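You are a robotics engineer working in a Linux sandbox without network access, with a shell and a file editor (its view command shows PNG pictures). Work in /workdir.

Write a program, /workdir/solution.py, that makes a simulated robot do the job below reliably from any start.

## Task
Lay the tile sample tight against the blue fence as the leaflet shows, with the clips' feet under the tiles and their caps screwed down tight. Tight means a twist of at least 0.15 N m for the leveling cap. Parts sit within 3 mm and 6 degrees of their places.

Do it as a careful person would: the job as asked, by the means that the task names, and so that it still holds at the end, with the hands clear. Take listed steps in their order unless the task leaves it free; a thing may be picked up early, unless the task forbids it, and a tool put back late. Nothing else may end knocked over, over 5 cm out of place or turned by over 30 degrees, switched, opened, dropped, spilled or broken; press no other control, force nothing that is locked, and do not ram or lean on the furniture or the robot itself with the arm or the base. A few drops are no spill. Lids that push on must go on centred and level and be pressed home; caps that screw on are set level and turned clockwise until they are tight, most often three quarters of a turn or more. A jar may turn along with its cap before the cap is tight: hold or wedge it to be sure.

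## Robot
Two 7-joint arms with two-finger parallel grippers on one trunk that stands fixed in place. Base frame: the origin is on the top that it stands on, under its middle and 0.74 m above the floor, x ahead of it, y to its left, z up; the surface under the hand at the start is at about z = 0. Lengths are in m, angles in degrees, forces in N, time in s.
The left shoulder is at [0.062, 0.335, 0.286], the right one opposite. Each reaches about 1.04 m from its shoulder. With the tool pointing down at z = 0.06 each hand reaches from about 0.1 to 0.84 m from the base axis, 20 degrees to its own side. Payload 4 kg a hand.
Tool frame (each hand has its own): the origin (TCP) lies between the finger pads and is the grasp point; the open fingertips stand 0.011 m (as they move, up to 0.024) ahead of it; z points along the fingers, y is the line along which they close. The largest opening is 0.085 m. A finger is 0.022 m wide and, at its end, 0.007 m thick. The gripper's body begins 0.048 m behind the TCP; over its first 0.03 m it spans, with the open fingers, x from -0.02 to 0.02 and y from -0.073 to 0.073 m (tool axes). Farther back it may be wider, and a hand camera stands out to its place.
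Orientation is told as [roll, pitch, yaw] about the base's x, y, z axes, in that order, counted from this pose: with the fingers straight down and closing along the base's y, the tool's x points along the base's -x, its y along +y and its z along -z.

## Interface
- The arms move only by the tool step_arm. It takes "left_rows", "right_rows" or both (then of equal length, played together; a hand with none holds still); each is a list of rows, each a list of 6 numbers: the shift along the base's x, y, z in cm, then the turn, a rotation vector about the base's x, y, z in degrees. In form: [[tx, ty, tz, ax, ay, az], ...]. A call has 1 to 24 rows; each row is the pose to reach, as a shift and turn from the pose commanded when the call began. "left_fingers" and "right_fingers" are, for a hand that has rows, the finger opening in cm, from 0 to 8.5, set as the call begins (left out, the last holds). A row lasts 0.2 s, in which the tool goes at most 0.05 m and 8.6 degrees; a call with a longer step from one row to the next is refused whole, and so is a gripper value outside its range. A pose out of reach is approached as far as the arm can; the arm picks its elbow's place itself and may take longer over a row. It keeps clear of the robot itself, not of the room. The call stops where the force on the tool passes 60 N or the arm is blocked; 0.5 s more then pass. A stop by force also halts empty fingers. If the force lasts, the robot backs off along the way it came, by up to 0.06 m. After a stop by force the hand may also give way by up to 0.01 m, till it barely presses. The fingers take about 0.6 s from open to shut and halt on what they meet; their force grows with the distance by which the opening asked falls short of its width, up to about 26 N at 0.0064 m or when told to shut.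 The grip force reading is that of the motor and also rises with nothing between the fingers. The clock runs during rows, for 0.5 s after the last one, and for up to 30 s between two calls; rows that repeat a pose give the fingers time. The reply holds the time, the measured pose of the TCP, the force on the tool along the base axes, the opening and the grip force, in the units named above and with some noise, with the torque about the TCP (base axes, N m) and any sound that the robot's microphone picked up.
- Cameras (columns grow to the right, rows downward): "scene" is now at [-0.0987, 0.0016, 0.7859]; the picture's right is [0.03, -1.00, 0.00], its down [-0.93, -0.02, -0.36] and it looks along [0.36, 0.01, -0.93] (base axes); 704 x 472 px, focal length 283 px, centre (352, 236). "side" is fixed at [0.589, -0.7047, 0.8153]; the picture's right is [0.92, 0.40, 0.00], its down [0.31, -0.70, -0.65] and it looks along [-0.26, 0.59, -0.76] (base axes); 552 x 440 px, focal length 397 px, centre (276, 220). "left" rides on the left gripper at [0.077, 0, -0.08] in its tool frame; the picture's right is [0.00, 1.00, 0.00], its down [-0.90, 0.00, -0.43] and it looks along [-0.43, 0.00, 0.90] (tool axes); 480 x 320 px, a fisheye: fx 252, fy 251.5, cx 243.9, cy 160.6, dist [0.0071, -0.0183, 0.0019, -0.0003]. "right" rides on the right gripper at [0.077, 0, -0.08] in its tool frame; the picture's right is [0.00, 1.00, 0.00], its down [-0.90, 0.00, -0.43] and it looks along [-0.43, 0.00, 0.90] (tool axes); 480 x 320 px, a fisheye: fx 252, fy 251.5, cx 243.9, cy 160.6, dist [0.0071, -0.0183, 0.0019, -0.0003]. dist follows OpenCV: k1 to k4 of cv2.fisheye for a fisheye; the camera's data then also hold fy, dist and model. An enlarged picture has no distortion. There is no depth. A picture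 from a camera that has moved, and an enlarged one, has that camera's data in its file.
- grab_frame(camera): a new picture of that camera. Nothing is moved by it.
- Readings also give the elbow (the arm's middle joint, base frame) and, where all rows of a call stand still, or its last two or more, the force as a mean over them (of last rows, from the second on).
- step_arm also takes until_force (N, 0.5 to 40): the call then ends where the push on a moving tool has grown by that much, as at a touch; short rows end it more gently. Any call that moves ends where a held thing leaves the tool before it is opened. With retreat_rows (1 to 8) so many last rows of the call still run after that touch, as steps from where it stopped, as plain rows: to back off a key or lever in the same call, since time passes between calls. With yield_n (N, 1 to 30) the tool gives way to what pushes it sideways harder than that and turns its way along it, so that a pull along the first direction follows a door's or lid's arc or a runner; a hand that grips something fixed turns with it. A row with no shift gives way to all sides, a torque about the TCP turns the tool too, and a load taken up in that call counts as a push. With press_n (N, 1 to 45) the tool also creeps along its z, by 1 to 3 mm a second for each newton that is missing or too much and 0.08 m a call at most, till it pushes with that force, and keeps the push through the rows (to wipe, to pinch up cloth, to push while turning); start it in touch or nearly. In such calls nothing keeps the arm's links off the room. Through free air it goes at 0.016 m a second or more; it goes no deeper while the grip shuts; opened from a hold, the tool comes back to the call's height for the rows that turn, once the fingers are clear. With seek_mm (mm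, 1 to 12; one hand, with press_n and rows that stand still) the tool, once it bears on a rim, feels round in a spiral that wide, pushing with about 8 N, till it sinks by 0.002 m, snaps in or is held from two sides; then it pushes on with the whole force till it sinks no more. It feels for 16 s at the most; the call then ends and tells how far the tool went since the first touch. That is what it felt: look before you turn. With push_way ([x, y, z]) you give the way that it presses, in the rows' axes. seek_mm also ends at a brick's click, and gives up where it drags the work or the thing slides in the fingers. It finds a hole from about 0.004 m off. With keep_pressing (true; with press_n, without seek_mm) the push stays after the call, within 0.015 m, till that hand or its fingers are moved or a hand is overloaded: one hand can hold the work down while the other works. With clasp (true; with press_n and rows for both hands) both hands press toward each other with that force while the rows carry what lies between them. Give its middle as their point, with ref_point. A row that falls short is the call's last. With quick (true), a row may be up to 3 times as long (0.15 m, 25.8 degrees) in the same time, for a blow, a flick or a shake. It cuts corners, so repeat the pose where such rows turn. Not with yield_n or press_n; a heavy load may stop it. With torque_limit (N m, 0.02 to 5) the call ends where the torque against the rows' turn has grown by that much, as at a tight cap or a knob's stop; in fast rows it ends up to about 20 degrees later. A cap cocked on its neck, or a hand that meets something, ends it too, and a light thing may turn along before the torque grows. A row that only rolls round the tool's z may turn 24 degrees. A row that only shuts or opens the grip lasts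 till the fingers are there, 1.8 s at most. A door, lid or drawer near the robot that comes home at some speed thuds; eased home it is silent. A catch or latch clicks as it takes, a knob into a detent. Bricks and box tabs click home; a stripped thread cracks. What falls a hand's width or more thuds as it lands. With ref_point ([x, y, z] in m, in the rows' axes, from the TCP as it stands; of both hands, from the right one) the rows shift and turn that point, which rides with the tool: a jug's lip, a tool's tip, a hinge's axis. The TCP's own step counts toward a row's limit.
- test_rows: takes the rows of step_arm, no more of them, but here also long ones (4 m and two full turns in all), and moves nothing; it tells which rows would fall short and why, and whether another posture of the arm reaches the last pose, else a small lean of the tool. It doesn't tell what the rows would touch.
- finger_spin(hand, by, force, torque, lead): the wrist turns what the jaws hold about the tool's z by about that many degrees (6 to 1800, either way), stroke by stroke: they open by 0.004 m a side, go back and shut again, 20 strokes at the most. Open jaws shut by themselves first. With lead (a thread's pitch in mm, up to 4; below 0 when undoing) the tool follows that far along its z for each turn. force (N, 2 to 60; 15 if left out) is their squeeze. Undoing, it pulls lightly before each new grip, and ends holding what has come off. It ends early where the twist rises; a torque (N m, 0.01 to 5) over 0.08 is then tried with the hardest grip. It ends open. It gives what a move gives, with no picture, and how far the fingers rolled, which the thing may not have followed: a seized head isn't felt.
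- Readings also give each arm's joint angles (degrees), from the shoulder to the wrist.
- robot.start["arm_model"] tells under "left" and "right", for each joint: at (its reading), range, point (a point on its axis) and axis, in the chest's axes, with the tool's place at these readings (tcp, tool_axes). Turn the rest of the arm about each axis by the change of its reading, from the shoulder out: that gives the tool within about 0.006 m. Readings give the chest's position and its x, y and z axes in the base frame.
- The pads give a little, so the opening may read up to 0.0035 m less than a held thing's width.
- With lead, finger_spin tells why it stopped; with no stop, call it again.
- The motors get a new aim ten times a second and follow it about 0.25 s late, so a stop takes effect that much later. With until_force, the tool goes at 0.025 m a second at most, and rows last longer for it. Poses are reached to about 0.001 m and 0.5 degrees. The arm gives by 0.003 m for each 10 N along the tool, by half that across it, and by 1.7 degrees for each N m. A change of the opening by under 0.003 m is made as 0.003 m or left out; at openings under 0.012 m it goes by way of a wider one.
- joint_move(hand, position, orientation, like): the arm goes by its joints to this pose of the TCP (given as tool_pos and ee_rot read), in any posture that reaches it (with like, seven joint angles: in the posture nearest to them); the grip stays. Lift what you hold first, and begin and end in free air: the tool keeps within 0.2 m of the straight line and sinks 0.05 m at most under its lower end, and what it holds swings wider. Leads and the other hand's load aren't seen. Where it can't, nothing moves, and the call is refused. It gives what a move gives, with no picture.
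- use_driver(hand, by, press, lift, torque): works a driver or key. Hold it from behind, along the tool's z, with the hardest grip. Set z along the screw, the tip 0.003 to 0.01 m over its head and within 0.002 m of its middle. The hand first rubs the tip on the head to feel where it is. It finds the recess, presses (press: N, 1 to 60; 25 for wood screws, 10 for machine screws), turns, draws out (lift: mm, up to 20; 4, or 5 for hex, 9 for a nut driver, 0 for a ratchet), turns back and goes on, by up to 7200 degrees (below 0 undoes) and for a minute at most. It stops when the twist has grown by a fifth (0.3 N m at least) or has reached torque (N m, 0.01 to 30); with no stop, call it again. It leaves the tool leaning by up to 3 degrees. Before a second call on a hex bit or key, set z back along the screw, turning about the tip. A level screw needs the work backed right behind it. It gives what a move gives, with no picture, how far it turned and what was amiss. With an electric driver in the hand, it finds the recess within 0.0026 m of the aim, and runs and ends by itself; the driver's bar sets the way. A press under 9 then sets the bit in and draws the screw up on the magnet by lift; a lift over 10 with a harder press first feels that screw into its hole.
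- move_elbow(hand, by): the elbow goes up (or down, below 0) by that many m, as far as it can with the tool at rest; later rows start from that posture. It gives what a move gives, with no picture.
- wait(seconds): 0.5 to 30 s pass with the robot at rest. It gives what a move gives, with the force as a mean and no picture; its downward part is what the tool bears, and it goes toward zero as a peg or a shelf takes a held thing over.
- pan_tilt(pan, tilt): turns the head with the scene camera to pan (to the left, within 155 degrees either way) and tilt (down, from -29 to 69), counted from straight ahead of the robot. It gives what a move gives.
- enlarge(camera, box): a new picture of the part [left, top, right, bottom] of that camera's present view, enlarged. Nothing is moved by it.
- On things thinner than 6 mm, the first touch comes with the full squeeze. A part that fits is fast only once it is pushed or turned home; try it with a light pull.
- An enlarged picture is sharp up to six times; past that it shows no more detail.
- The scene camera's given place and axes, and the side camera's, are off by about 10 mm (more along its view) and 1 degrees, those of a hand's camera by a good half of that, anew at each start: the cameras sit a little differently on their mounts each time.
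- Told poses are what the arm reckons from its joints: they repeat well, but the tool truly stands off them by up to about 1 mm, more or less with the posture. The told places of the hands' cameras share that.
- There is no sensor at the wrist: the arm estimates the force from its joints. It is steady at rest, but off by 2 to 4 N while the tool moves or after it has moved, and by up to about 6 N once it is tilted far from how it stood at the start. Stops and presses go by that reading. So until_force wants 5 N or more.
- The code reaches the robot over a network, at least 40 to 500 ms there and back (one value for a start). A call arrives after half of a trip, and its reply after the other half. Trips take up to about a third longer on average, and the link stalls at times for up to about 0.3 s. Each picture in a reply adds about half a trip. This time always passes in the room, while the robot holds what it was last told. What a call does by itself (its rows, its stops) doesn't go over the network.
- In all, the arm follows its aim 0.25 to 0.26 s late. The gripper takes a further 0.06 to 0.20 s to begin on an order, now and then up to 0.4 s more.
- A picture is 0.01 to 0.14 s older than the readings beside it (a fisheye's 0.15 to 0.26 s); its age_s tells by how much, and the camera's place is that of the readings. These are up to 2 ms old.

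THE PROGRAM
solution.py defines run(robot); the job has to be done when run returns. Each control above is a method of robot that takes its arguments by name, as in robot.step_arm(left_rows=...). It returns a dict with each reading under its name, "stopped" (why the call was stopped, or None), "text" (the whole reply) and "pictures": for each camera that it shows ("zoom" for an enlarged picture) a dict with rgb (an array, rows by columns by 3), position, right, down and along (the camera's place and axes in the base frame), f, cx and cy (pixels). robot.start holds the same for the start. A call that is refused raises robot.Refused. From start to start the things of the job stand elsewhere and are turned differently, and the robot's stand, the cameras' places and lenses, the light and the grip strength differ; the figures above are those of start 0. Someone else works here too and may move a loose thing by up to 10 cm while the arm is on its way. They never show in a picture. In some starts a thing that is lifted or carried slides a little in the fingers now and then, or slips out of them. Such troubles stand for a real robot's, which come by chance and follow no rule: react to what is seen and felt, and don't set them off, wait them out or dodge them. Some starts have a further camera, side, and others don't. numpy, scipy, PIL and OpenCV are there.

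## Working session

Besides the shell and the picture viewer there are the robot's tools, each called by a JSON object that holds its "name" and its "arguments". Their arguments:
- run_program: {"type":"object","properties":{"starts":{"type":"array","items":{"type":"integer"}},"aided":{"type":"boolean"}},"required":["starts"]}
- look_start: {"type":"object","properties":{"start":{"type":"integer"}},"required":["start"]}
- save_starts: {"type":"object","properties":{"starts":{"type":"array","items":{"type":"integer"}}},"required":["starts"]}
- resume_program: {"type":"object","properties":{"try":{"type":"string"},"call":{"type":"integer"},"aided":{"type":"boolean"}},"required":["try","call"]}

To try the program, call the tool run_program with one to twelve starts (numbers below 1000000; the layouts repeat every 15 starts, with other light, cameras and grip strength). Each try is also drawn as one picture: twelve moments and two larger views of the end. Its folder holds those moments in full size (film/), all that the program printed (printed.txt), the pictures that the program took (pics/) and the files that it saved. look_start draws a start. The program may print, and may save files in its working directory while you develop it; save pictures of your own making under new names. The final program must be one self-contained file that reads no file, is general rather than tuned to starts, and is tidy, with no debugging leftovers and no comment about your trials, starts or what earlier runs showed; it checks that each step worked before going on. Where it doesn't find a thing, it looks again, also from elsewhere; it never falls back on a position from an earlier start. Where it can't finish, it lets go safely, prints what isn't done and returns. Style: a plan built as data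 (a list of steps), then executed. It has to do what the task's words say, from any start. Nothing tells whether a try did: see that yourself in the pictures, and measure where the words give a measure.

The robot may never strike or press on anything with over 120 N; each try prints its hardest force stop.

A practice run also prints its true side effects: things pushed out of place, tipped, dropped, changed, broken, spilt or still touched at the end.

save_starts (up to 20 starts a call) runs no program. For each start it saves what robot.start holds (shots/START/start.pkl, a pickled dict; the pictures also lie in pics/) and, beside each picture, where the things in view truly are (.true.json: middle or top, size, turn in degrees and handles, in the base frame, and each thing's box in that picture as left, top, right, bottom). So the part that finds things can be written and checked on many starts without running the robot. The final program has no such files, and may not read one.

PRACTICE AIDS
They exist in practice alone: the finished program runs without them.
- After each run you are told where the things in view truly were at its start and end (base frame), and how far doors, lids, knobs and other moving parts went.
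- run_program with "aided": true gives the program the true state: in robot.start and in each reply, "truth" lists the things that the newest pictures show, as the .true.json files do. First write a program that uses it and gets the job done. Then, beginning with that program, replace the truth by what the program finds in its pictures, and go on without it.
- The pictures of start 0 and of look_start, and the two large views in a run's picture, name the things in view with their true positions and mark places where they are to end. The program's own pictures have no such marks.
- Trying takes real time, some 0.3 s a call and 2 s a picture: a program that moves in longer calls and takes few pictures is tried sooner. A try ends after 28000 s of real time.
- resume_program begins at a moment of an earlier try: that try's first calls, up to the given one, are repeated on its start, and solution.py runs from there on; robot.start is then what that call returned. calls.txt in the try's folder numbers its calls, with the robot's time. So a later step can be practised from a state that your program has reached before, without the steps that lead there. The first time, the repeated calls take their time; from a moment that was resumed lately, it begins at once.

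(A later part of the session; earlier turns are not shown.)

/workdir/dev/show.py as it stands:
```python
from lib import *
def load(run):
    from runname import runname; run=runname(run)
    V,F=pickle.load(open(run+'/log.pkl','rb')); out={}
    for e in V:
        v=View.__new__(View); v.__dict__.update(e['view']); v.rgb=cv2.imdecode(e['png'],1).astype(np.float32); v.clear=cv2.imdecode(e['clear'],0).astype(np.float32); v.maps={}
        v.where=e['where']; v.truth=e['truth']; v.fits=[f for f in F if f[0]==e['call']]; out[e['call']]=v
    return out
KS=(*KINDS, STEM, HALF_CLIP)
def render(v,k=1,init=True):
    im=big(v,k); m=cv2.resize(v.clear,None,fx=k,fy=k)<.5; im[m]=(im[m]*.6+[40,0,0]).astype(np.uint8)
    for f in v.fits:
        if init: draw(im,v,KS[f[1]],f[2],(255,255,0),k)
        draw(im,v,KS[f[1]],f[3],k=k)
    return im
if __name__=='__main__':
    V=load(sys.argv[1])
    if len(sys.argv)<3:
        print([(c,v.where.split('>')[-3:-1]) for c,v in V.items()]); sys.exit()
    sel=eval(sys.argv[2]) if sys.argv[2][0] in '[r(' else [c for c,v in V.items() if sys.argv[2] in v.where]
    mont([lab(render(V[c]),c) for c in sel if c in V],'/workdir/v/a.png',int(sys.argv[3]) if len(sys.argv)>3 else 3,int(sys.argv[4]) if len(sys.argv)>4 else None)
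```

```bash
cd /workdir; cat src/60_handling.py
```

```text
# --------------------------------------------------------------------------- taking and carrying

STROKE = 230.0              # one turn of the wrist on a cap
STAND_OFF = 0.006           # fingers that are to push a tile come down this far from it
PUSHING_GAPS = (WIDE_OPEN, 0.020)       # for a tile's long side and for its end
CLIP_RUN = 0.024            # a clip is set down this far out from its place
LYING = 100.0               # how far a clip or cap on its side is tipped
SAFE_LEAN = {CLIP: 14.0, CAP: 25.0}     # let go at this lean, it rights itself
TIME_TO_GRIP = 4.0          # seconds from the last look at a part till the fingers have it
MOST_LEAN = 48.0            # of the tool, as it sets a part down

# Where a toppled part can be pinched: a point, the width there, and whether along the part's axis.
HOLDS = {CLIP: [*(((0, 0, z), CLIP.width, False) for z in (0.024, 0.030, 0.036)),
                *(((x, 0, 0.00115), 0.0023, True) for x in (-0.018, 0.018))],
         CAP: [*(((0, 0, z), CAP.width, False) for z in (0.018, 0.022)),
               ((0, 0, 0.002), 0.0352, False), ((0, 0, 0.014), 0.028, True)]}


@dataclass(eq=False)
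class Grip:
    """A way to hold a part."""
    pose: np.ndarray        # of the tool, in the part's frame
    width: float
    opening: float
    drawback: float


def slant(grip):
    """The angle between the tool's pose on a part and a plain grip from above."""
    return np.degrees(np.arccos(np.clip(-grip[..., 2, 2], -1, 1)))


def leaning_pad(gap, tilt):
    """The tool's pose, leaning about the line of closing, and points on a finger's pad in that pose."""
    pose, tip = turn(y=tilt) @ DOWN, fingertip(gap)
    return pose, apply(pose, filled((-0.011, 0.011), (0, 0), (tip - 0.037, tip), 0.001))


def grip_pose(kind, yaw, tilt, offset=0.0):
    """The tool's pose that brings the pads onto an upright part."""
    pose, pad = leaning_pad(kind.width, tilt)
    z = max(kind.grip_height - pad[:, 2].mean(), kind.collar - pad[:, 2].min())
    touching = pad[pad[:, 2] + z < kind.size[2]]
    return turn(z=yaw) @ shift(offset - touching[:, 0].mean(), 0, z) @ pose


def upright_grips(kind):
    tilts = (0, 12, -12, 24, -24, 34, -34, 44, -44)
    if kind.is_tile:
        ways = itertools.product((90, -90), tilts, (0, 0.015, -0.015, 0.03, -0.03), (0, 0.009))
    else:
        ways = itertools.product(range(0, 360, 15), tilts, [0], (0, 0.009))
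    return [Grip(grip_pose(kind, yaw, tilt, offset), kind.width, kind.opening - narrower,
                 (tilt / 25) ** 2 + abs(tilt) / 40 + 30 * abs(offset) + 50 * narrower
                 + 0.4 * abs(np.sin(np.radians(yaw))) * (kind is CLIP))
            for yaw, tilt, offset, narrower in ways]


GRIPS = {kind: upright_grips(kind) for kind in KINDS}


def rests(kind, grip, gap, spare=0.0):
    """Yields the poses in which a grip lets a part be set on the table: upright, leaning, on its side."""
    about, hand = np.cross(-grip[:3, 2], UP), apply(grip, extremes(gap))
    for angle in [0.0] if kind.is_tile else [0.0, SAFE_LEAN[kind] / 2, SAFE_LEAN[kind], LYING]:
        pose = kind.grounded(turn(*about / max(np.linalg.norm(about), 1e-9) * angle))
        if kind.is_tile or lean(pose @ grip) < MOST_LEAN and apply(pose, hand)[:, 2].min() > spare - 0.001:
            yield pose


def toppled_grips(part):
    """Yields the grips on a clip or cap that lies on its side or its head. Those that can right it are best."""
    kind, axis, on_head = part.kind, part.pose[:3, 2], part.pose[2, 2] < -0.8
    surface, ground = np.vstack([kind.hull, kind.cloud]), apply(part.pose, kind.hull)[:, 2].min()
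    for (point, width, lengthwise), tilt in itertools.product(HOLDS[kind], range(-56, 57, 8)):
        if on_head:
            lines = [] if lengthwise else apply(placed(part.pose, 0), lathe((1.0, 0.0), sides=12))
        else:
            lines = np.outer([1, -1], axis if lengthwise else np.cross(UP, axis))
        hold, (pose, pad) = shift(*apply(part.pose, point)), leaning_pad(width, tilt)
        depths = {min(depth, hold[2, 3] - ground - 0.0015) for depth in (0.010, 0.0055, 0.003)}
        for closing, depth in itertools.product(lines, (d for d in depths if d > 0.002)):
            hold[:3, :3] = Rotation.align_vectors([closing, UP], [[0, 1, 0], UP], [1e6, 1])[0].as_matrix()
            z = -depth - pad[:, 2].min()
            grip = inv(part.pose) @ hold @ shift(-pad[abs(pad[:, 2] + z) < 0.001, 0].mean(), 0, z) @ pose
            points = apply(inv(grip), surface)
            if box_distance(points[abs(points[:, 1]) > width / 2 + 0.0015], hand_boxes(width)).min(initial=1) < 0.002:
                continue
            onward = min(((lean(rest @ grip) / 25) ** 2 + lean(rest) / 6 for rest in rests(kind, grip, width, 0.002)),
                         default=np.inf)
            for room in (0.020, 0.011):
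                yield Grip(grip, width, width + room, (tilt / 25) ** 2 + onward + 0.004 / depth + 0.01 / room)


def grips_on(part):
    if part.stands:
        return GRIPS[part.kind]
    if part.kind.is_tile or part.pose[2, 2] > 0.8:
        return [replace(grip, pose=shift(z=up) @ grip.pose, drawback=grip.drawback + 300 * up)
                for grip in GRIPS[part.kind] for up in (0.0, 0.0025, 0.005)]
    return list(toppled_grips(part))


def pushing_poses(gap):
    """Tool poses that touch a tile's edge with the fingers' sides, each with its drawback.

    Their frame lies under the middle of that edge, with x pointing away from the tile."""
    for yaw, tilt in itertools.product((0, 180), (0, 12, -12, 24, -24, 34, -34)):
        pose, pad = leaning_pad(gap, tilt)
        pose, pad = turn(z=yaw) @ pose, apply(turn(z=yaw), pad)
        z = 0.003 - pad[:, 2].min()
        yield shift(-pad[pad[:, 2] + z <= GREEN.size[2], 0].min(), 0, z) @ pose, (tilt / 20) ** 2 + abs(tilt) / 30


def letting_go(kind):
    """The opening that lets a part go."""
    return kind.width + (0.007 if kind.is_tile else 0.011)


def landings(place):
    """Where a part may be set down on its way to its place, as (pose on the board, drawback) pairs."""
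    if place.kind is CAP:
        return [(flat(place.x, place.y, THREAD_START, yaw), 0.0) for yaw in range(0, 360, 15)]
    shifts = [(CLIP_RUN, 0.0)] if place.kind is CLIP else [(x, 0.004) for x in (0.016, 0.023, 0.030, 0.036)]
    return [(shift(x, y) @ place.pose @ turn(z=yaw), 5 * x) for x, y in shifts for yaw in (0, 180)]


def circling(pose, axis, angle, step=22.0, sink=0.0):
    """The poses that turn the tool round the plumb line through a point. Only a plain roll may be fast."""
    rolls = lean(pose) < 2.0 and np.linalg.norm(pose[:2, 3] - axis[:2]) < 0.002
    n = int(np.ceil(abs(angle) / (step if rolls else min(step, 8.0))))
    return [shift(*axis[:2], -sink * i / n) @ turn(z=angle * i / n) @ shift(*-axis[:2]) @ pose for i in range(1, n + 1)]


def stroke_strain(side, poses):
    """How far each pose is from having the wrist wound up for a clockwise stroke."""
    return abs(Posture(side, poses).joints[:, 6] + SIDES[side] * STROKE / 2) / 20


@dataclass
class Grasp:
    arm: Arm
    part: Part
    grip: Grip
    direct: bool            # whether the part can go to its place in this grip

    @property
    def pose(self):
        return self.part.pose @ self.grip.pose

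    @property
    def way_out(self):
        return -self.pose[:3, 2] if self.part.stands else UP

    def above(self, height):
        return raised(self.pose, height, self.grip.opening, way=self.way_out)


class Handler(Bench):
    """Takes parts from the table and carries them."""

    def landing_costs(self, arm, place, grips):
        """For each tool pose on the part (rows), the cost of each landing (columns)."""
        poses, drawbacks = zip(*landings(place))
        tools = arm.board @ np.array(poses)[None] @ np.array(grips)[:, None]
        costs = Posture(arm.side, tools).strain + (stroke_strain(arm.side, tools) if place.kind is CAP else 0)
        return costs.reshape(len(grips), -1) + drawbacks

    def landing(self, arm, place, grip):
        """The part's best free landing in this grip, or None."""
        costs = self.landing_costs(arm, place, [grip])[0]
        obstacles, gap = self.obstacles(arm), letting_go(place.kind)
        for i in np.argsort(costs)[:min(8, np.isfinite(costs).sum())]:
            pose = arm.board @ landings(place)[i][0]
            if place.kind is CAP:
                free = self.can_screw(arm, place, pose @ grip)
            else:
                run = shift(*(arm.board @ place.pose - pose)[:3, 3] * (place.kind is CLIP))
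                free = obstacles.can_descend(pose @ grip, gap) and obstacles.room([run @ pose @ grip], gap) >= 0
            if free:
                return pose
        return None

    def can_screw(self, arm, place, pose):
        """Whether the hand can come down on a cap in this pose and make a whole stroke from it."""
        obstacles, gap = self.obstacles(arm, [place, Place(CLIP, place.x, place.y, BED_TOP)]), letting_go(CAP)
        path = circling(pose, apply(arm.board, place.pose[:3, 3]), -STROKE)
        return (Posture(arm.side, path).is_smooth() and obstacles.can_descend(pose, gap)
                and obstacles.room(path, gap) >= 0)

    def choose(self, parts, place=None):
        """The easiest way to take one of these parts, or None. One that brings it to the place comes first."""
        options = []
        for part in parts:
            grips = grips_on(part)
            poses, drawbacks = np.reshape([g.pose for g in grips], (-1, 4, 4)), [g.drawback for g in grips]
            for arm in self.arms if grips else []:
                costs = self.effort(arm, part.pose @ poses) + drawbacks
                options += [(cost + 3.5, Grasp(arm, part, grip, False)) for cost, grip in zip(costs, grips)]
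                if place:
                    costs += self.landing_costs(arm, place, poses).min(1)
                    options += [(cost, Grasp(arm, part, grip, True)) for cost, grip in zip(costs, grips)
                                if slant(grip.pose) < (13 if part.kind is CAP else 25)]
        obstacles = functools.cache(lambda arm, part: self.obstacles(arm, [part]))
        can_land = functools.cache(lambda arm, grip: self.landing(arm, place, grip.pose) is not None)
        for _, grasp in sorted((o for o in options if np.isfinite(o[0])), key=lambda option: option[0]):
            if (obstacles(grasp.arm, grasp.part).can_descend(grasp.pose, grasp.grip.opening, grasp.way_out)
                    and (not grasp.direct or can_land(grasp.arm, grasp.grip))):
                return grasp
        return None

    def shove(self, arm, pose, gap, way, distance, overshoot=0.0, force=22):
        """Comes down beside a tile, pushes it along `way` with the fingers' sides, and backs off."""
        self.travel(arm, shift(z=0.012) @ pose, gap)
        if arm.lower(arm.pose[2, 3] - pose[2, 3]) > 0.003:
            raise Setback("the fingers came down on a tile")
        arm.bear(way * (distance + overshoot - way @ (arm.pose - pose)[:3, 3]), 0.003, until_force=force)
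        arm.bear(way * (min(0.0, distance - way @ (arm.aim - pose)[:3, 3]) - 0.004), 0.005)

    def rakes(self, part):
        """Yields the free ways to push a loose tile to where a hand can take it."""
        kind, options = part.kind, []
        for yaw, distance in itertools.product((0, 90, 180, 270), (0.04, 0.08, 0.12)):
            edge = part.pose @ turn(z=yaw) @ shift(kind.size[yaw // 90 % 2] / 2 + STAND_OFF)
            gap, way = PUSHING_GAPS[yaw // 90 % 2], -edge[:3, 0]
            ends = shift(*way * distance) @ part.pose @ np.array([g.pose for g in GRIPS[kind] if g.drawback < 0.01])
            after = min(Posture(arm.side, ends).strain.min() for arm in self.arms)
            options += [(after + 3 * distance + drawback, arm, edge @ pose, gap, way, distance, ends)
                        for arm in self.arms for pose, drawback in pushing_poses(gap)]
        obstacles = functools.cache(lambda arm: self.obstacles(arm, [part]))
        for arm, pose, gap, way, distance, ends in self.by_ease(options):
            path = straight(pose, shift(*way * (distance + STAND_OFF)) @ pose, 0.015)
            swept = np.vstack([part.cloud + way * d for d in spread(0.01, distance, 0.01)])
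            if (obstacles(arm).tree.query(swept)[0].min() > 0.008 and within(self.outline_of_table(), swept).min() > 0
                    and not on_board(self.board, swept)
                    and obstacles(arm).can_descend(pose, gap) and Posture(arm.side, path).is_smooth()
                    and obstacles(arm).room(path, gap) >= 0
                    and any(obstacles(other).can_descend(end, kind.opening) for other in self.arms for end in ends)):
                yield arm, pose, gap, way, distance

    def rake(self, part):
        """Pushes a tile that no hand can take to where one can. False if there is no way to."""
        for confirmed in (False, True):
            arm, pose, gap, way, distance = next(self.rakes(part), [None] * 5) if part.kind.is_tile else [None] * 5
            if arm is None:
                return confirmed
            if not confirmed:
                self.travel(arm, raised(pose, HOVER + 0.02, gap, way=-pose[:3, 2]), gap)
                if part not in self.look(arm, part):
                    raise self.lose(part, "is no longer where it was")
        self.shove(arm, pose, gap, way, distance + STAND_OFF)
        part.pose = shift(*way * distance) @ part.pose
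        arm.rise()
        return True

    def approach(self, place):
        """Brings a hand over a part for this place, and returns the grasp that its camera confirms."""
        kind, seen, looker = place.kind, [], None
        for _ in range(10):
            if place in self.laid:
                raise Setback(f"the {kind.name} is at its place already")
            parts = [part for part in self.loose if part.kind is kind and part.stands]
            grasp = self.choose(parts, place)
            if grasp is None:
                if not (self.tidy() or any(self.rake(part) for part in parts)):
                    self.search(kind, self.count(kind) + 1)
                continue
            arm, part, hover = grasp.arm, grasp.part, grasp.above(HOVER)
            if (arm is looker and part in seen and apart(arm.pose, hover) < 0.03
                    and np.linalg.norm(turn_vector(hover @ inv(arm.pose))) < 35):
                return grasp
            self.travel(arm, hover, grasp.grip.opening)
            seen, looker = self.look(arm, part), arm
            if part not in seen:
                self.loose = [other for other in self.loose if other is not part]
                self.take_stock(part.middle)
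        raise Setback(f"no {kind.name} stays in sight")

    def take(self, grasp):
        """Looks at a part once more from just above it, grips it and lifts it."""
        arm, part, kind, grip = grasp.arm, grasp.part, grasp.part.kind, grasp.grip
        hover, clear = grasp.above(HOVER), min(HOVER, part.cloud[:, 2].max() + 0.006)
        arm.way_out = grasp.way_out
        arm.follow(straight(arm.pose, hover) + straight(hover, grasp.above(clear), 0.02), grip.opening)
        arm.wait_till(part.time - TIME_TO_GRIP)
        view = arm.close_view(part).without(p for p in self.parts(arm.board) if p.kind is kind and p is not part)
        part.advance(view.time)
        doubt = 0.004 if part.drift is None else 0.008
        result = fit([view], kind, part.pose, doubt=doubt)
        if result.agreement < 0.45 or apart(result.pose, part.pose) > 1.25 * doubt:
            raise self.lose(part, "is no longer where it was")
        part.pose = placed(part.pose, result.pose[:3, 3]) if kind is CAP and lean(part.pose) < 30 else result.pose
        part.advance(view.time + TIME_TO_GRIP)
        if apart(arm.pose, grasp.above(clear)) > 0.001:
            arm.settle(grasp.above(clear))
        if arm.lower(arm.pose[2, 3] - grasp.pose[2, 3]) > 0.003:
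            raise self.lose(part, "has something beside it that the fingers met")
        arm.wait_till(part.time - 0.5)
        part.advance(arm.time + 0.5)
        arm.fingers(0)
        hold = inv(part.pose) @ arm.pose
        if abs(arm.gap - grip.width) > min(0.003, grip.width / 2):
            raise self.lose(part, "isn't between the fingers as it should be")
        closing = hold[:3, 1]       # along this line the fingers have centred it
        arm.load = Load(kind, shift(*closing * (closing @ (grip.pose - hold)[:3, 3])) @ hold, arm.gap)
        self.loose.remove(part)
        arm.rise()

    def fetch(self, place):
        """Takes a part in a grip that can bring it to this place. Returns the arm and the landing."""
        for _ in range(3):
            grasp = self.approach(place)
            self.take(grasp)
            landing = self.landing(grasp.arm, place, grasp.arm.load.grip) if grasp.direct else None
            if landing is not None:
                return grasp.arm, landing
            self.put_aside(grasp.arm)
        raise Setback(f"no grip brings the {place.kind.name} to its place")

    def carry(self, arm, pose, aside=0.0):
        """Carries the load to above a pose and measures how it lies in the hand. Returns the picture."""
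        load = arm.load
        hover = raised(pose @ load.grip, CRUISE, arm.gap, load)
        self.travel(arm, shift(*-aside * hover[:3, 0] * [1, 1, 0]) @ hover)
        held = arm.held()
        view = arm.close_view(held)
        if load.kind is CAP:
            self.hide_laid(view, arm, [CAP])
        x, y, z = view.carrier[:3, :3].T
        spins = load.kind is CLIP       # it turns easily about its stem

        def fitted(slide, pitch):
            freedoms = [np.r_[slide * x, 0, 0, 0], np.r_[0.0007 * y, 0, 0, 0], np.r_[slide * z / 2, 0, 0, 0],
                        np.r_[0, 0, 0, pitch * y], np.r_[0, 0, 0, 16.0 * spins * held.pose[:3, 2]]]
            return fit([view], load.kind, held.pose, np.array(freedoms), doubt=0.003 + max(slide, 0.003 * spins))

        firm, slid = fitted(0.0006, 0.3), fitted(0.006, 8.0)
        result = slid if slid.agreement > firm.agreement + 0.15 else firm
        if result.agreement < 0.6:
            raise Askew(f"the {load.kind.name} lies askew in the hand")
        load.grip = inv(result.pose) @ view.carrier
        if load.kind is CAP and slant(load.grip) < 2.5:
            load.grip = turn(*-tipping(load.grip @ DOWN)) @ load.grip
        return view

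    def set_down(self, arm, pose, clearance):
        """Lowers the load to a pose from `clearance` above it. Returns how much higher it came to rest."""
        arm.settle(shift(z=clearance) @ pose @ arm.load.grip)
        beyond = 0.004 if arm.load.kind.is_tile else 0.001      # a tile's height in the hand shows less well
        return arm.lower(clearance + beyond) - beyond

    def free_spots(self, arm, rest):
        """Yields poses on the table for the load, resting in this way, in which it is easy to take again."""
        kind, grip, place = arm.load.kind, arm.load.grip, self.next_place(arm.load.kind)
        if lean(rest) < 45:
            plain = [g for g in GRIPS[kind] if g.drawback < 0.01][::12 if kind is CAP else 1]
            takers = [(other, g.pose, g.opening) for other in self.arms for g in plain
                      if self.landing(other, place, g.pose) is not None]
        else:
            best = sorted(toppled_grips(Part(kind, rest)), key=lambda g: g.drawback)[:12]
            takers = [(other, rest @ g.pose, g.opening) for other in self.arms for g in best]
        points = [p for p in filled((0.08, 0.60), (-0.52, 0.52), (0, 0), 0.04)
                  if within(self.outline_of_table(), p) > 0.07 + kind.size[1] / 2 and not on_board(self.board, p, 0.03)]
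        spots = np.array([flat(*p, yaw) for p in points for yaw in range(0, 360, 30)])
        onward = [Posture(other.side, spots @ pose).strain + 0.3 * (other is not arm) for other, pose, _ in takers]
        costs = self.effort(arm, spots @ rest @ grip) + np.min(onward, axis=0, initial=9.0)
        obstacles = {other: self.obstacles(other) for other in self.arms}
        runs = spread(0, 0.12 * (kind is CLIP and lean(rest) > 45), 0.03)       # on its side it may creep on
        for spot in spots[np.argsort(costs)[:np.isfinite(costs).sum()]]:
            cloud = np.vstack([apply(spot @ rest @ shift(z=run), kind.cloud) for run in runs])
            cloud[:, 2] = np.maximum(cloud[:, 2], 0)
            if (obstacles[arm].tree.query(cloud)[0].min() > 0.025 and not on_board(self.board, cloud, 0.015)
                    and within(self.outline_of_table(), cloud).min() > 0.03
                    and obstacles[arm].can_descend(shift(z=0.002) @ spot @ rest @ grip, arm.gap + 0.018)
                    and (not takers or any(obstacles[other].can_descend(spot @ pose, opening + 0.01)
                                           for other, pose, opening in takers))):
                yield spot @ rest

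    def put_aside(self, arm):
        """Sets the load down on a free spot of the table, upright if the grip allows it."""
        load, sure = arm.load, True
        for _ in range(3):
            spot = next((spot for rest in rests(load.kind, load.grip, arm.gap)
                         for spot in self.free_spots(arm, rest)), None)
            if spot is None:
                raise Trouble(f"there is no free spot for the {load.kind.name}")
            before = load.grip
            try:
                self.carry(arm, spot)
            except Askew:
                sure = False
            if np.linalg.norm(turn_vector(load.grip @ inv(before))) < 4:
                break
        sure &= abs(self.set_down(arm, spot, 0.025)) < 0.004
        arm.release(min(0.085, arm.gap + 0.018))
        if sure and spot[2, 2] > 0.9999:
            self.loose.append(Part(load.kind, spot))
            return arm.rise()
        self.missing.append(Part(load.kind, spot))
        arm.rise()
        self.find_missing()

    def meet(self, part):
        """A way to take a stray part, or None. One that is on the move is met where it will be."""
        now = max(arm.time for arm in self.arms)
        for delay in (0,) if part.drift is None else (22, 34, 46, 58):
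            part.advance(now + delay)
            grasp = self.choose([part])
            if grasp or part.drift is None:
                return grasp
        part.advance(now)
        raise self.lose(part, "is on the move where no hand can take it")

    def tidy(self):
        """Takes the parts that lie toppled or on something, and stands them on the table. True if it took any."""
        for turns in range(8):
            strays = sorted((p for p in self.loose if not p.stands), key=lambda p: (p.drift is None, -p.middle[2]))
            grasp = next(filter(None, map(self.meet, strays)), None)
            if grasp is None:
                return turns > 0
            self.travel(grasp.arm, grasp.above(HOVER), grasp.grip.opening)
            self.take(grasp)
            self.put_aside(grasp.arm)
        raise Setback("a part doesn't come to stand")
```

```bash
cd /workdir; cat src/70_job.py src/80_run.py; cat dev/wrap.py
```

```text
# -------------------------------------------------------------------------------------- the job

GENTLE, FIRM = 0.0025, 0.013        # how far a push aims past the place of a loose and of a clamped tile
SEATED = 0.001                      # a tile counts as tight against the fence within this
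JOINT_PLAY = 0.0003                 # and within this much more for each joint between
TOLERANCE = 0.0025
OVER_STEM = BED_TOP + CLIP.size[2] + 0.004 - THREAD_START       # a cap this far above its thread clears the stem
NEARLY_DOWN = TILE_TOP + 0.003      # caps are run down to here before any is tightened
SNUG, TIGHT, SURELY_TIGHT = 0.10, 0.15, 0.25        # N m, as the arm feels them


class Job(Handler):
    """The steps of the job. Each of them may be tried again after a setback."""

    def __init__(self, robot):
        super().__init__(robot)
        self.done = []          # the steps that are done and still hold

    def survey(self):
        for pan in (0, 25, -25):
            with contextlib.suppress(Setback):
                self.overview(pan)
                break
        else:
            raise Trouble("the board is not to be found")
        for arm in self.arms:
            if arm.board is None:
                self.calibrate(arm)
        self.note_parts(self.overview(pan), apply(self.board, BOARD_MIDDLE), 0.7)

    # Tiles

    def tiles(self):
        return [place for place in self.laid if place.kind.is_tile]

    def misfit(self, place):
        """How far a laid part's farthest corner is out from its place, along x and along y."""
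        return offsets(place, self.laid[place]).max(0)

    def lay_tile(self, place):
        if place not in self.laid:
            arm, landing = self.fetch(place)
            self.carry(arm, landing)
            if not self.obstacles(arm).can_descend(landing @ arm.load.grip, arm.gap):
                raise Askew(f"the {place.kind.name} has slid too far in the hand")
            if self.set_down(arm, landing, 0.014) > 0.004:
                raise Setback(f"the {place.kind.name} came to rest on something")
            arm.release(letting_go(place.kind))
            self.laid[place] = inv(arm.board) @ landing
            arm.rise()
        else:
            self.inspect_tiles([place])
        self.seat([place])

    def push(self, place, axis, overshoot):
        """Pushes a laid tile toward the back fence (axis 0) or the side fence (axis 1)."""
        now, gap = self.laid[place], PUSHING_GAPS[axis]
        edge = now[:3, 3].copy()
        edge[axis] = apply(now, corners(place.kind.bounds))[:, axis].max() + STAND_OFF
        distance = edge[axis] - place.pose[axis, 3] - place.kind.size[axis] / 2
        options = [(drawback, arm, arm.board @ flat(*edge, 90 * axis) @ pose)
                   for arm in self.arms for pose, drawback in pushing_poses(gap)]
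        obstacles = functools.cache(lambda arm: self.obstacles(arm, [place]))
        for arm, pose in self.by_ease(options):
            way = -arm.board[:3, axis]
            if all(obstacles(arm).can_descend(shift(*way * d) @ pose, gap) for d in (0, distance)):
                self.shove(arm, pose, gap, way, distance, overshoot, force=22 if overshoot < FIRM else 38)
                self.laid[place] = placed(turn(z=heading(now) - wrap(heading(now), 180)),
                                          np.where(np.arange(3) == axis, place.pose[:3, 3], now[:3, 3]))
                return
        raise Setback(f"no hand can push the {place.kind.name}")

    def inspect_tiles(self, places):
        middle = np.mean([self.laid[place][:3, 3] for place in places], axis=0)
        height = 0.10 if len(places) == 1 else 0.15
        for attempt in range(3):
            arm = self.view_point(apply(self.board, middle), height + 0.03 * attempt,
                                  yaws=heading(self.board) + np.array([0, 180]))
            view = arm.picture()
            self.hide_laid(view, arm, [CLIP, CAP])
            places = [p for p in places if not self.measure(p, view, arm) or self.misfit(p).min() < -TOLERANCE]
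            if not places:
                return
        raise self.lose(places[0], "doesn't show where it was laid")

    def seat(self, places, play=JOINT_PLAY):
        """Pushes tiles into the fence's corner till they lie tight. Their poses must be up to date."""
        for attempt in range(4):
            limit = SEATED + 0.0003 * attempt
            last_row = [tile for tile in self.tiles() if tile.x == max(t.x for t in self.tiles())]
            out = [place for place in places if self.misfit(place)[0] > limit + play * ROWS.index(place.x)]
            pushes = [(tile, 0) for tile in last_row if tile in out or any(p not in last_row for p in out)]
            for row in sorted({place.x for place in places if self.misfit(place)[1] > limit}):
                pushes.append((max((tile for tile in self.tiles() if tile.x == row), key=lambda t: t.y), 1))
            if not pushes:
                return
            clamped = any(place.kind is CAP for place in self.laid)
            for tile, axis in pushes:
                self.push(tile, axis, FIRM + 0.003 * attempt if clamped else GENTLE)
            self.inspect_tiles(places)
        if any(self.misfit(place).max() > TOLERANCE for place in places):
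            raise Setback("the tiles don't come to lie tight against the fence")

    def true_up(self, play=JOINT_PLAY):
        self.inspect_tiles(self.tiles())
        self.seat(self.tiles(), play)

    # Clips

    def set_clip(self, place):
        if any(tile.x > place.x and abs(tile.y - place.y) < tile.kind.size[1] / 2 for tile in self.tiles()):
            return      # tiles on both sides hold it in its place
        if place not in self.laid:
            self.slide_clip(self.stand_clip(place), place)
        for _ in range(3):
            arm, grip = self.inspect_clip(place)
            if self.misfit(place)[0] < 0.002:
                return
            arm.settle(shift(z=0.032) @ arm.board @ self.laid[place] @ grip)
            if arm.lower(0.032) > 0.004:
                raise Setback("the fingers came down on the clip")
            self.slide_clip(arm, place)
        raise Setback("the clip's foot doesn't go under the tile")

    def stand_clip(self, place):
        """Stands a clip in its channel, short of the tile. Returns the arm, whose open fingers are round it."""
        arm, landing = self.fetch(place)
        self.carry(arm, landing)
        for offset, yaw in ((0, 0), (0.0009, 0), (-0.0009, 0), (0.0018, 0), (-0.0018, 0), (0, 3), (0, -3)):
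            pose = shift(*arm.board[:3, 1] * offset) @ landing @ turn(z=yaw)
            if self.set_down(arm, pose, 0.007 if offset or yaw else 0.016) < (RIB_TOP - BED_TOP) / 2:
                arm.bear([0, 0, 0.0005])
                arm.release(letting_go(CLIP))       # so that it stands flat
                self.laid[place] = shift(CLIP_RUN) @ place.pose
                return arm
            arm.bear([0, 0, 0.004], 0.004)
        raise Setback("the clip's foot doesn't drop into its channel")

    def slide_clip(self, arm, place):
        arm.fingers(0)
        arm.bear(arm.board[:3, 0] * (0.0004 - self.misfit(place)[0]), 0.003, until_force=15)
        self.laid[place] = place.pose
        arm.fingers(letting_go(CLIP))
        arm.rise()

    def inspect_clip(self, place):
        """Measures how a clip stands in its channel, from where a hand could grip it. Returns arm and grip."""
        options = [(grip.drawback, arm, arm.board @ self.laid[place] @ grip.pose, grip.pose)
                   for arm in self.arms for grip in GRIPS[CLIP] if abs(grip.pose[1, 1]) > 0.99]
        obstacles, gap = functools.cache(lambda arm: self.obstacles(arm, [place])), letting_go(CLIP)
        for arm, pose, grip in self.by_ease(options):
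            if obstacles(arm).can_descend(pose, gap):
                self.travel(arm, raised(pose, CRUISE, gap), gap)
                view = arm.close_view(Part(CLIP, arm.board @ self.laid[place]))
                if not self.measure(place, view, arm, HALF_CLIP, np.diag([0.005, 0.005, 0, 0, 0, 2])):
                    raise self.lose(place, "doesn't stand where it was put")
                return arm, grip
        raise Setback("no hand can get at the clip")

    # Caps

    def put_on_cap(self, place):
        if place not in self.laid:
            self.start_cap(place)
        arm, grip = self.reach_cap(place)
        stops = 0       # the torque reading wanders, so a stop has to repeat
        for _ in range(10):
            arm.fingers(0)
            stops = stops + 1 if self.screw(arm, place, STROKE, 22.0, torque_limit=0.35) else 0
            arm.fingers(letting_go(CAP))
            if stops > 1 or self.laid[place][2, 3] < NEARLY_DOWN:
                break
            self.wind_back(arm, place, grip)
        arm.rise()
        if self.inspect_cap(arm, place) > NEARLY_DOWN + TOLERANCE:
            raise Setback("the cap doesn't go down its stem")

    def start_cap(self, place):
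        """Sets a cap level on its stem and gives it a first turn."""
        clip = Place(CLIP, place.x, place.y, BED_TOP)
        arm, landing = self.fetch(place)
        for doubt in (0.001, 0.002):
            view = self.carry(arm, landing, aside=0.03)
            if not self.measure(clip, view, arm, STEM, ON_A_LEVEL[:2] / 5):
                raise Setback("the clip's stem doesn't show")
            landing = placed(landing, [*apply(arm.board, self.laid[clip][:3, 3])[:2], THREAD_START])
            arm.glide(raised(landing @ arm.load.grip, CRUISE, arm.gap, arm.load))
            if any(self.set_down(arm, shift(*offset) @ landing, OVER_STEM) < 0.005
                   for offset in [np.zeros(3), *lathe((doubt, 0.0), sides=5)]):
                break
            arm.rise()
        else:
            raise Setback("the cap doesn't go over the stem")
        self.laid[place], arm.load = inv(arm.board) @ landing, None
        self.screw(arm, place, STROKE, 22.0)
        arm.fingers(letting_go(CAP))
        arm.rise()

    def inspect_cap(self, arm, place):
        """Measures a cap on its stem with the hand that is over it. Returns the height of its underside."""
        view = arm.close_view(Part(CAP, arm.board @ self.laid[place]))
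        if not self.measure(place, view, arm, CAP, ANY_WAY[:3] / 2):
            raise self.lose(place, "doesn't show on its stem")
        return self.laid[place][2, 3]

    def reach_cap(self, place):
        """Brings open fingers round a cap on its stem, wound up for a stroke. Returns the arm and its grip."""
        options = []
        for arm in self.arms:
            poses = [arm.board @ self.laid[place] @ grip_pose(CAP, yaw, 0) for yaw in range(0, 360, 10)]
            options += [(strain, arm, pose) for pose, strain in zip(poses, stroke_strain(arm.side, poses))]
        arm, pose = next((o for o in self.by_ease(options) if self.can_screw(o[0], place, o[1])), (None, None))
        if arm is None:
            raise Trouble("no hand can turn the cap")
        grip = inv(arm.board @ self.laid[place]) @ pose
        self.travel(arm, raised(pose, CRUISE, letting_go(CAP)), letting_go(CAP))
        self.inspect_cap(arm, place)
        clearance = CAP.size[2] - CAP.collar + 0.005
        arm.settle(shift(z=clearance) @ arm.board @ self.laid[place] @ grip)
        if arm.lower(clearance) > 0.004:
            raise Setback("the fingers came down on the cap")
        return arm, grip

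    def screw(self, arm, place, angle, step, **limit):
        """Turns a gripped cap clockwise, following its thread. True if the limit ends the turn."""
        axis, top = apply(arm.board, self.laid[place][:3, 3]), arm.pose[2, 3]
        sink = (PITCH + 0.001) * angle / 360
        stopped = arm.play(circling(arm.aim, axis, -angle, step, sink), arm.aim, **limit)
        height = max(TILE_TOP, self.laid[place][2, 3] - np.clip(top - arm.pose[2, 3], 0, PITCH * angle / 360))
        self.laid[place] = placed(self.laid[place], [*self.laid[place][:2, 3], height])
        return stopped

    def wind_back(self, arm, place, grip):
        """Turns the open hand back round a cap, to where a stroke begins."""
        home = arm.board @ self.laid[place] @ grip
        turned = (heading(home) - heading(arm.pose)) % 360
        path = circling(home, apply(arm.board, self.laid[place][:3, 3]), -turned)
        arm.follow(path[::-1] + [home])

    def tighten(self, place):
        """Turns a cap till the twist that goes as the fingers open shows it to be tight."""
        self.true_up()
        arm, grip = self.reach_cap(place)
        twists = [0.0] * 3
        for _ in range(70):
            turned = (heading(arm.board @ self.laid[place] @ grip) - heading(arm.pose) + 10) % 360 - 10
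            if turned > STROKE - 30:
                self.wind_back(arm, place, grip)
                turned = 0
            arm.fingers(0)
            if twists[-1] < SNUG and twists[-2] < TIGHT:
                self.screw(arm, place, min(60.0, STROKE - turned), 2.5, torque_limit=TIGHT)
            # A stop by torque lets the hand spring back, so the last turn is always a plain one.
            self.screw(arm, place, 2.0 if twists[-1] > SURELY_TIGHT else 3.0, 1.5)
            held = arm.twist
            arm.fingers(letting_go(CAP))
            twists.append(held - arm.twist)
            # Weak fingers slip round the cap before they reach the full margin.
            slipping = sum(twist > SNUG for twist in twists) > 18
            if min(twists[-3:]) > TIGHT and (np.mean(twists[-3:]) > SURELY_TIGHT or slipping):
                break
        else:
            raise Setback("the cap doesn't get tight")
        arm.rise()
        if self.inspect_cap(arm, place) > TILE_TOP + TOLERANCE:
            raise Setback("the cap is stuck short of the tiles")

    def finish(self):
        """Closes the joints, which open a little as the clips turn with their caps."""
        self.true_up(play=0.0)
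        for arm in self.arms:
            self.park(arm)

    # Setbacks

    def recover(self):
        """Leaves both hands empty and off the work, and puts right what has fallen."""
        self.let_go()
        if any(on_board(self.board, part.cloud, 0.1) for part in self.missing):
            safe = [None, *(place for place in self.laid if place.kind is CAP)]
            self.done = [step for step in self.done if step.place in safe]
        self.find_missing()
        self.tidy()

    def let_go(self):
        for arm in self.arms:
            if arm.dropped:
                self.missing.append(arm.dropped)
                arm.dropped = None
            arm.aim = arm.pose
            if arm.load:
                arm.rise()
                self.put_aside(arm)
            elif not arm.parked:
                arm.fingers(min(0.085, arm.gap + 0.01))
                arm.rise()


# ------------------------------------------------------------------------------------- the plan

@dataclass(eq=False)
class Step:
    text: str
    action: object
    place: Place = None


def each(places, text, action):
    return [Step(text.format(n), action, place) for n, place in enumerate(places, 1)]


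PLAN = [
    Step("look over the table", Job.survey),
    *each(FIRST_ROW, "lay green tile {} of the first row", Job.lay_tile),
    *each(FIRST_CLIPS, "slide clip {} under the first row", Job.set_clip),
    *each(MIDDLE_ROW, "lay the cream tile", Job.lay_tile),
    *each(LAST_CLIPS, "slide clip {} under the cream tile", Job.set_clip),
    *each(LAST_ROW, "lay green tile {} of the last row", Job.lay_tile),
    *each(CAPS, "put on cap {} and run it down", Job.put_on_cap),
    *each(CAPS, "screw cap {} tight", Job.tighten),
    Step("check the sample and clear the hands", Job.finish),
]
MOST_SETBACKS = 8       # in one step


def steps_left(job):
    return [step for step in PLAN if step not in job.done]


def carry_out(job, step):
    step.action(job, *[step.place] * (step.place is not None))
    job.done.append(step)


def work(job):
    """Does the steps in their order. After a setback it puts things right, which may undo earlier steps."""
    setbacks, upset = collections.Counter(), False
    while steps_left(job):
        step = steps_left(job)[0]
        try:
            if upset:
                job.recover()
                upset = False
            else:
                carry_out(job, step)
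        except (Setback, job.robot.Refused) as setback:
            print(f'Setback in "{step.text}": {setback}.')
            setbacks[step] += 1
            upset = True
            if setbacks[step] > MOST_SETBACKS:
                raise Trouble("it went wrong too often") from setback


def give_up(job, reason):
    """Says what isn't done, and leaves the hands empty and out of the way."""
    print(f"Giving up: {reason}.")
    print("Not done: " + "; ".join(step.text for step in steps_left(job)) + ".")
        job.let_go()
    for arm in job.arms:
            if arm.load:
                arm.lower(arm.held().cloud[:, 2].min())
                arm.release(min(0.085, arm.gap + 0.01))
            job.park(arm)


def run(robot):
    job = Job(robot)
    try:
        work(job)
    except Exception as reason:
        give_up(job, reason)
    else:
        print("The sample is laid and its caps are tight.")


# ======================= development wrapper =======================
import pickle, copyreg, traceback, time, io
RESUME = None
STOP_AT = None
INJECT = None
_KN = {'short green floor tile': 'green tile', 'long cream floor tile': 'cream tile', 'leveling clip': 'clip', 'leveling cap': 'cap'}
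def _kind(i): return (*KINDS, STEM, HALF_CLIP)[i]
copyreg.pickle(Kind, lambda k: (_kind, ([x is k for x in (*KINDS, STEM, HALF_CLIP)].index(True),)))
class _Log:
    views = []; fits = []; truth = None; f = None; calls = 0; t = 0
def _where():
    return '>'.join(f.name for f in traceback.extract_stack() if f.name not in ('run', 'call', '_where', '<module>', 'carry_out', 'play', '<lambda>', 'main', '_fit', '<genexpr>', '_init', 'work', '_recover', '_examine', '_take', '_screwlog', '_fing', '_insp') and 'solution' in f.filename)
def _tr(*a):
    _Log.f.write(' '.join(str(x) for x in a) + '\n'); _Log.f.flush()
class Spy:
    def __init__(s, robot): s.robot = robot; s.start = robot.start; s.Refused = robot.Refused
    def __getattr__(s, name):
        def call(**kw):
            try: r = getattr(s.robot, name)(**kw)
            except s.Refused as e:
                _tr('REFUSED', name, _where(), e); raise
            _Log.calls += 1; _Log.t = r.get('time_s', _Log.t)
            if r.get('truth'): _Log.truth = r['truth']
            h = 'left' if 'left_rows' in kw or kw.get('hand') == 'left' else 'right'
            o = {k: v for k, v in kw.items() if not k.endswith('_rows')}
            if name == 'test_rows':
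                if 'every row' not in r['text']: _tr(_Log.calls, name, h, _where(), r['text'][:300].replace('\n', ' '))
            elif h + '_tool_pos' in r and name != 'pan_tilt':
                _tr(_Log.calls, f'{_Log.t:.0f}s', h[0].upper(), _where().replace('>_follow', ''), len(kw.get(h + '_rows', [])), o or '', r[h + '_tool_pos'], r[h + '_ee_rot'], 'F', r[h + '_force'], 'Tz', r[h + '_torque'][2], 'g', r[h + '_finger_gap'], 'q', np.round(r[h + '_joint angles']).astype(int).tolist(), r['stopped'] or '', [l for l in r['text'].split('\n') if 'sound' in l.lower() or 'thud' in l or 'click' in l or 'crack' in l] or '')
            else: _tr(_Log.calls, name, _where(), o)
            return r
        return call
_init0 = View.__init__
def _init(self, picture, *a):
    _init0(self, picture, *a); self.call = _Log.calls
    if picture is not getattr(_Log, 'lens', None) and not any(picture is x for x in _Log.lenses):
        _pack(_Log.views[:-6]); _Log.views.append(dict(call=_Log.calls, where=_where(), view=self, truth=_Log.truth, png=cv2.imencode('.png', picture['rgb'])[1]))
View.__init__ = _init
_fit0 = fit
def fit(views, kind, pose, *a, **k):
    r = _fit0(views, kind, pose, *a, **k); w = _where()
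    if ('find_parts' not in w or r.good) and 'checked' not in w and 'find_lying' not in w:
        _Log.fits.append((views[0].call, (*KINDS, STEM, HALF_CLIP).index(kind), pose, r.pose, r.agreement, r.in_sight, a, k))
    if 'find_parts' not in w and 'locate' not in w and 'find_lying' not in w:
        m = apply(r.pose, kind.middle); e = ''
        T = [t for t in (_Log.truth or []) if _KN.get(t['name']) == kind.name]
        if T:
            t = min(T, key=lambda t: np.linalg.norm(t['centre'] - m)); e = f"err {np.round((m - t['centre']) * 1000, 1).tolist()} yaw {wrap(heading(r.pose) - t['yaw'] - 90, 180):.1f} tilt {lean(r.pose):.1f}/{t['tilt']}"
        _tr('    fit', kind.name, f'agree {r.agreement:.2f} sight {r.in_sight:.2f} moved', np.round((m - apply(pose, kind.middle)) * 1000, 1).tolist(), np.round(turn_vector(r.pose @ inv(pose)), 1).tolist(), e)
    return r
def _pack(views):
    for e in views:
        if not isinstance(e['view'], dict):
            v = e['view']; e['view'] = {k: x for k, x in v.__dict__.items() if k not in ('rgb', 'maps', 'clear')}; e['clear'] = cv2.imencode('.png', v.clear.astype(np.uint8))[1]
def _flush():
    _pack(_Log.views)
    pickle.dump((_Log.views, _Log.fits), open('log.pkl', 'wb'))
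class _P(pickle.Pickler):
    def persistent_id(s, o):
        if isinstance(o, Spy): return 'robot'
        if isinstance(o, Kind): return str((*KINDS, STEM, HALF_CLIP).index(o))
        if isinstance(o, Step): return 'step ' + str(PLAN.index(o))
        if isinstance(o, Place): return 'place ' + str(PLACES.index(o))
        if isinstance(o, type) and o.__name__ in globals() and globals()[o.__name__] is o and o.__module__ == Kind.__module__: return 'class ' + o.__name__
def _save(job, text, upset):
    with open(f'state_{_Log.calls}.pkl', 'wb') as f: _P(f).dump((_Log.calls, upset, job.__dict__))
    _tr(f'===== {text} call {_Log.calls} t {_Log.t:.0f} real {time.time() - _Log.t0:.0f}')
def _show(p): return (p.kind.name[:2], np.round(p.middle, 3).tolist(), *([] if p.stands else [round(np.degrees(np.arccos(np.clip(p.pose[2, 2], -1, 1))))]))
_carry0 = carry_out
def carry_out(job, step):
    n = PLAN.index(step)
    if _Log.upset: _Log.upset = False; raise Setback('resumed')
    _save(job, f'step {n} {step.text}', False)
    if n == STOP_AT: raise SystemExit
    try: return _carry0(job, step)
    finally:
        _tr('   laid', [(p.kind.name[:2], np.round(((v - p.pose)[:3, 3]) * 1000, 1).tolist(), round(float(wrap(heading(v), p.kind.period)), 1)) for p, v in job.laid.items()][-(13 if n > 9 else 2):], 'loose', [_show(p) for p in job.loose])
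        if n == 0: _tr('   boards', [(np.round(a.board[:2, 3], 4).tolist(), round(heading(a.board), 2), np.round(a.mount[:3, 3], 4).tolist(), np.round(turn_vector(a.mount), 2).tolist(), a.table_colour.tolist()) for a in job.arms if a.board is not None])
_screw0 = Job.screw
def _screwlog(job, arm, place, angle, step, **k):
    r = _screw0(job, arm, place, angle, step, **k); _Log.held = arm.twist if angle < 4 else None; return r
Job.screw = _screwlog
_fing0 = Arm.fingers
def _fing(arm, gap):
    _fing0(arm, gap)
    if getattr(_Log, 'held', None) is not None: _Log.twists = getattr(_Log, 'twists', []) + [round(_Log.held - arm.twist, 2)]; _Log.held = None
Arm.fingers = _fing
_insp0 = Job.inspect_cap
def _insp(job, arm, place):
    if getattr(_Log, 'twists', None): print('twists', _Log.twists); _Log.twists = []
    return _insp0(job, arm, place)
Job.inspect_cap = _insp
_rec0 = Job.recover
def _recover(job):
    _save(job, 'recover', True); _rec0(job)
Job.recover = _recover
_ex0 = Bench.examine
def _examine(job, kind, point):
    before, laid = list(job.loose), set(job.laid); _ex0(job, kind, point)
    T = [t for t in (_Log.truth or []) if _KN.get(t['name']) == kind.name]
    t = min(T, key=lambda t: np.linalg.norm(t['centre'] - point), default=None)
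    _tr('EXAMINED', _Log.calls, kind.name, np.round(point, 3).tolist(), [_show(p) for p in job.loose if p not in before], [('laid', PLACES.index(p)) for p in job.laid if p not in laid], 'truth', t and (t['centre'], t['tilt']))
Bench.examine = _examine
_take0 = Handler.take
def _take(job, g):
    _tr('TAKE', _Log.calls, g.arm.side, _show(g.part), f'lean {lean(g.pose):.0f} slant {slant(g.grip.pose):.0f} width {g.grip.width} opening {g.grip.opening:.3f} direct {g.direct}'); _take0(job, g)
Handler.take = _take
_follow0 = Arm.follow
def _follow(arm, path, gap=None):
    w = _where(); R = _Log.rng
    if INJECT and arm.load and w.endswith('travel>_follow') and 'put_aside' not in w and _Log.drops[arm.load.kind.name] < INJECT.get(arm.load.kind.name, 0) and R.random() < .6:
        _Log.drops[arm.load.kind.name] += 1
        k = len(path) - 1 - int(len(path) * R.random() ** 2 * .9); tile = arm.load.kind.is_tile
        _follow0(arm, path[:k + 1]); load, arm.load = arm.load, None
        arm.glide(shift(*R.normal(0, .01, 2), .005) @ arm.pose @ turn(*R.normal(0, 2 if tile else 12, 2), 0))
        _tr('INJECT', _Log.calls, load.kind.name, k, len(path)); arm.fingers(arm.gap + .012); arm.load = load; arm.fingers(0)
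    _follow0(arm, path, gap)
Arm.follow = _follow
_give0 = give_up
def give_up(job, reason):
    print(traceback.format_exc()); _give0(job, reason)
_print = print
def print(*a):
    _print(f'[{_Log.calls}]', *a); _tr('PRINT', _Log.calls, *a)
_run0 = run
def run(robot):
    _Log.f = open('trace.txt', 'w'); _Log.t0 = time.time(); spy = Spy(robot); _Log.lenses = list(robot.start.get('pictures', {}).values())
    _Log.upset = False; _Log.drops = collections.Counter(); _Log.rng = np.random.default_rng(int(abs(robot.start['left_tool_pos'][0]) * 1e4))
    if RESUME:
        class U(pickle.Unpickler):
            def persistent_load(s, i):
                k, _, v = i.partition(' ')
                return spy if i == 'robot' else globals()[v] if k == 'class' else PLAN[int(v)] if k == 'step' else PLACES[int(v)] if k == 'place' else (*KINDS, STEM, HALF_CLIP)[int(i)]
        _Log.calls, _Log.upset, d = U(open(f'/workdir/runs/{RESUME[0]}/state_{RESUME[1]}.pkl', 'rb')).load()
        _Log.lenses += [a.lens for a in d['arms']]
        Job.__init__ = lambda job, r: job.__dict__.update(d); [a.__dict__.setdefault("time", 0) for a in d["arms"]]
    try: _run0(spy)
    except SystemExit: pass
    except Exception: print(traceback.format_exc())
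    finally:
        _flush(); _print('calls', _Log.calls, 'sim', _Log.t, 'real', round(time.time() - _Log.t0), 'MB', __import__('resource').getrusage(0).ru_maxrss // 1024)
```

```bash
cd /workdir; cat dev/regress.py; ls runs; free -m; df -h /workdir | tail -1
```

```text
# re-runs the logged fits with the present code
from show import *
import collections
KN={'short green floor tile':GREEN,'long cream floor tile':CREAM,'leveling clip':CLIP,'leveling cap':CAP}
st=collections.defaultdict(list)
for run in sys.argv[2:]:
    for c,v in load(run).items():
        w=v.where.split('>'); w=next((x for x in ('inspect_tiles','take','carry','look','overview','reach_cap','set_clip') if x in w),w[-1])
        for _,k,p0,p1,ag,si,a,kw in v.fits:
            kind=KS[k]
            if sys.argv[1] not in kind.name or not v.truth: continue
            r=fit([v],kind,p0,*a,**kw); m=apply(r.pose,kind.middle)
            T=[t for t in v.truth if t['name'] in KN and KN[t['name']].name==kind.name]
            e=min([np.linalg.norm((t['centre']-m)[:2]) for t in T],default=9)
            ok=e<(.004 if w!='overview' else .008)
            st[w,kind.name,ok].append((r.agreement,r.good))
            if (ok and w not in('look','overview') and r.agreement<min(.7,ag-.1)) or (not ok and r.good and e<.1 and abs(apply(r.pose,kind.middle)[2]-min(T,key=lambda t:np.linalg.norm(t['centre']-m))['centre'][2])<.008): print(run,c,w,kind.name,'ok' if ok else 'FALSE',round(e*1000,1),'was %.2f now %.2f sight %.2f'%(ag,r.agreement,r.in_sight))
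for k in sorted(st): a=np.array(st[k]); print(k,len(a),'good %.2f'%a[:,1].mean(),np.percentile(a[:,0],[0,5,25,50,95]).round(2))
002_start0
003_start0
004_start0
005_start0
006_start0
007_start0
008_start0
009_start0
010_start0
011_start0
012_start0
013_start0
014_start0
015_start0
016_start0
017_start0
018_start0
019_start0
020_start0
021_start0
022_start0
023_start0
024_start0
025_start0
026_start1
026_start2
026_start3
026_start4
027_start3
028_start10
028_start11
028_start12
028_start13
028_start14
028_start16
028_start18
028_start5
028_start6
028_start7
028_start8
028_start9
029_start12
029_start2
029_start3
029_start5
029_start6
030_start1
030_start11
030_start12
030_start7
030_start8
030_start9
031_start7
032_start0
032_start10
032_start11
032_start13
032_start14
032_start4
033_start0
033_start10
033_start11
033_start13
033_start4
034_start7
035_start20
035_start21
035_start23
035_start25
035_start26
036_start21
037_start21
038_start20
039_start30
039_start31
039_start32
039_start33
039_start34
               total        used        free      shared  buff/cache   available
Mem:            3984         348        3133          13         738        3636
Swap:              0           0           0
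/dev/vda        252G  5.2G   76G   7% /
```

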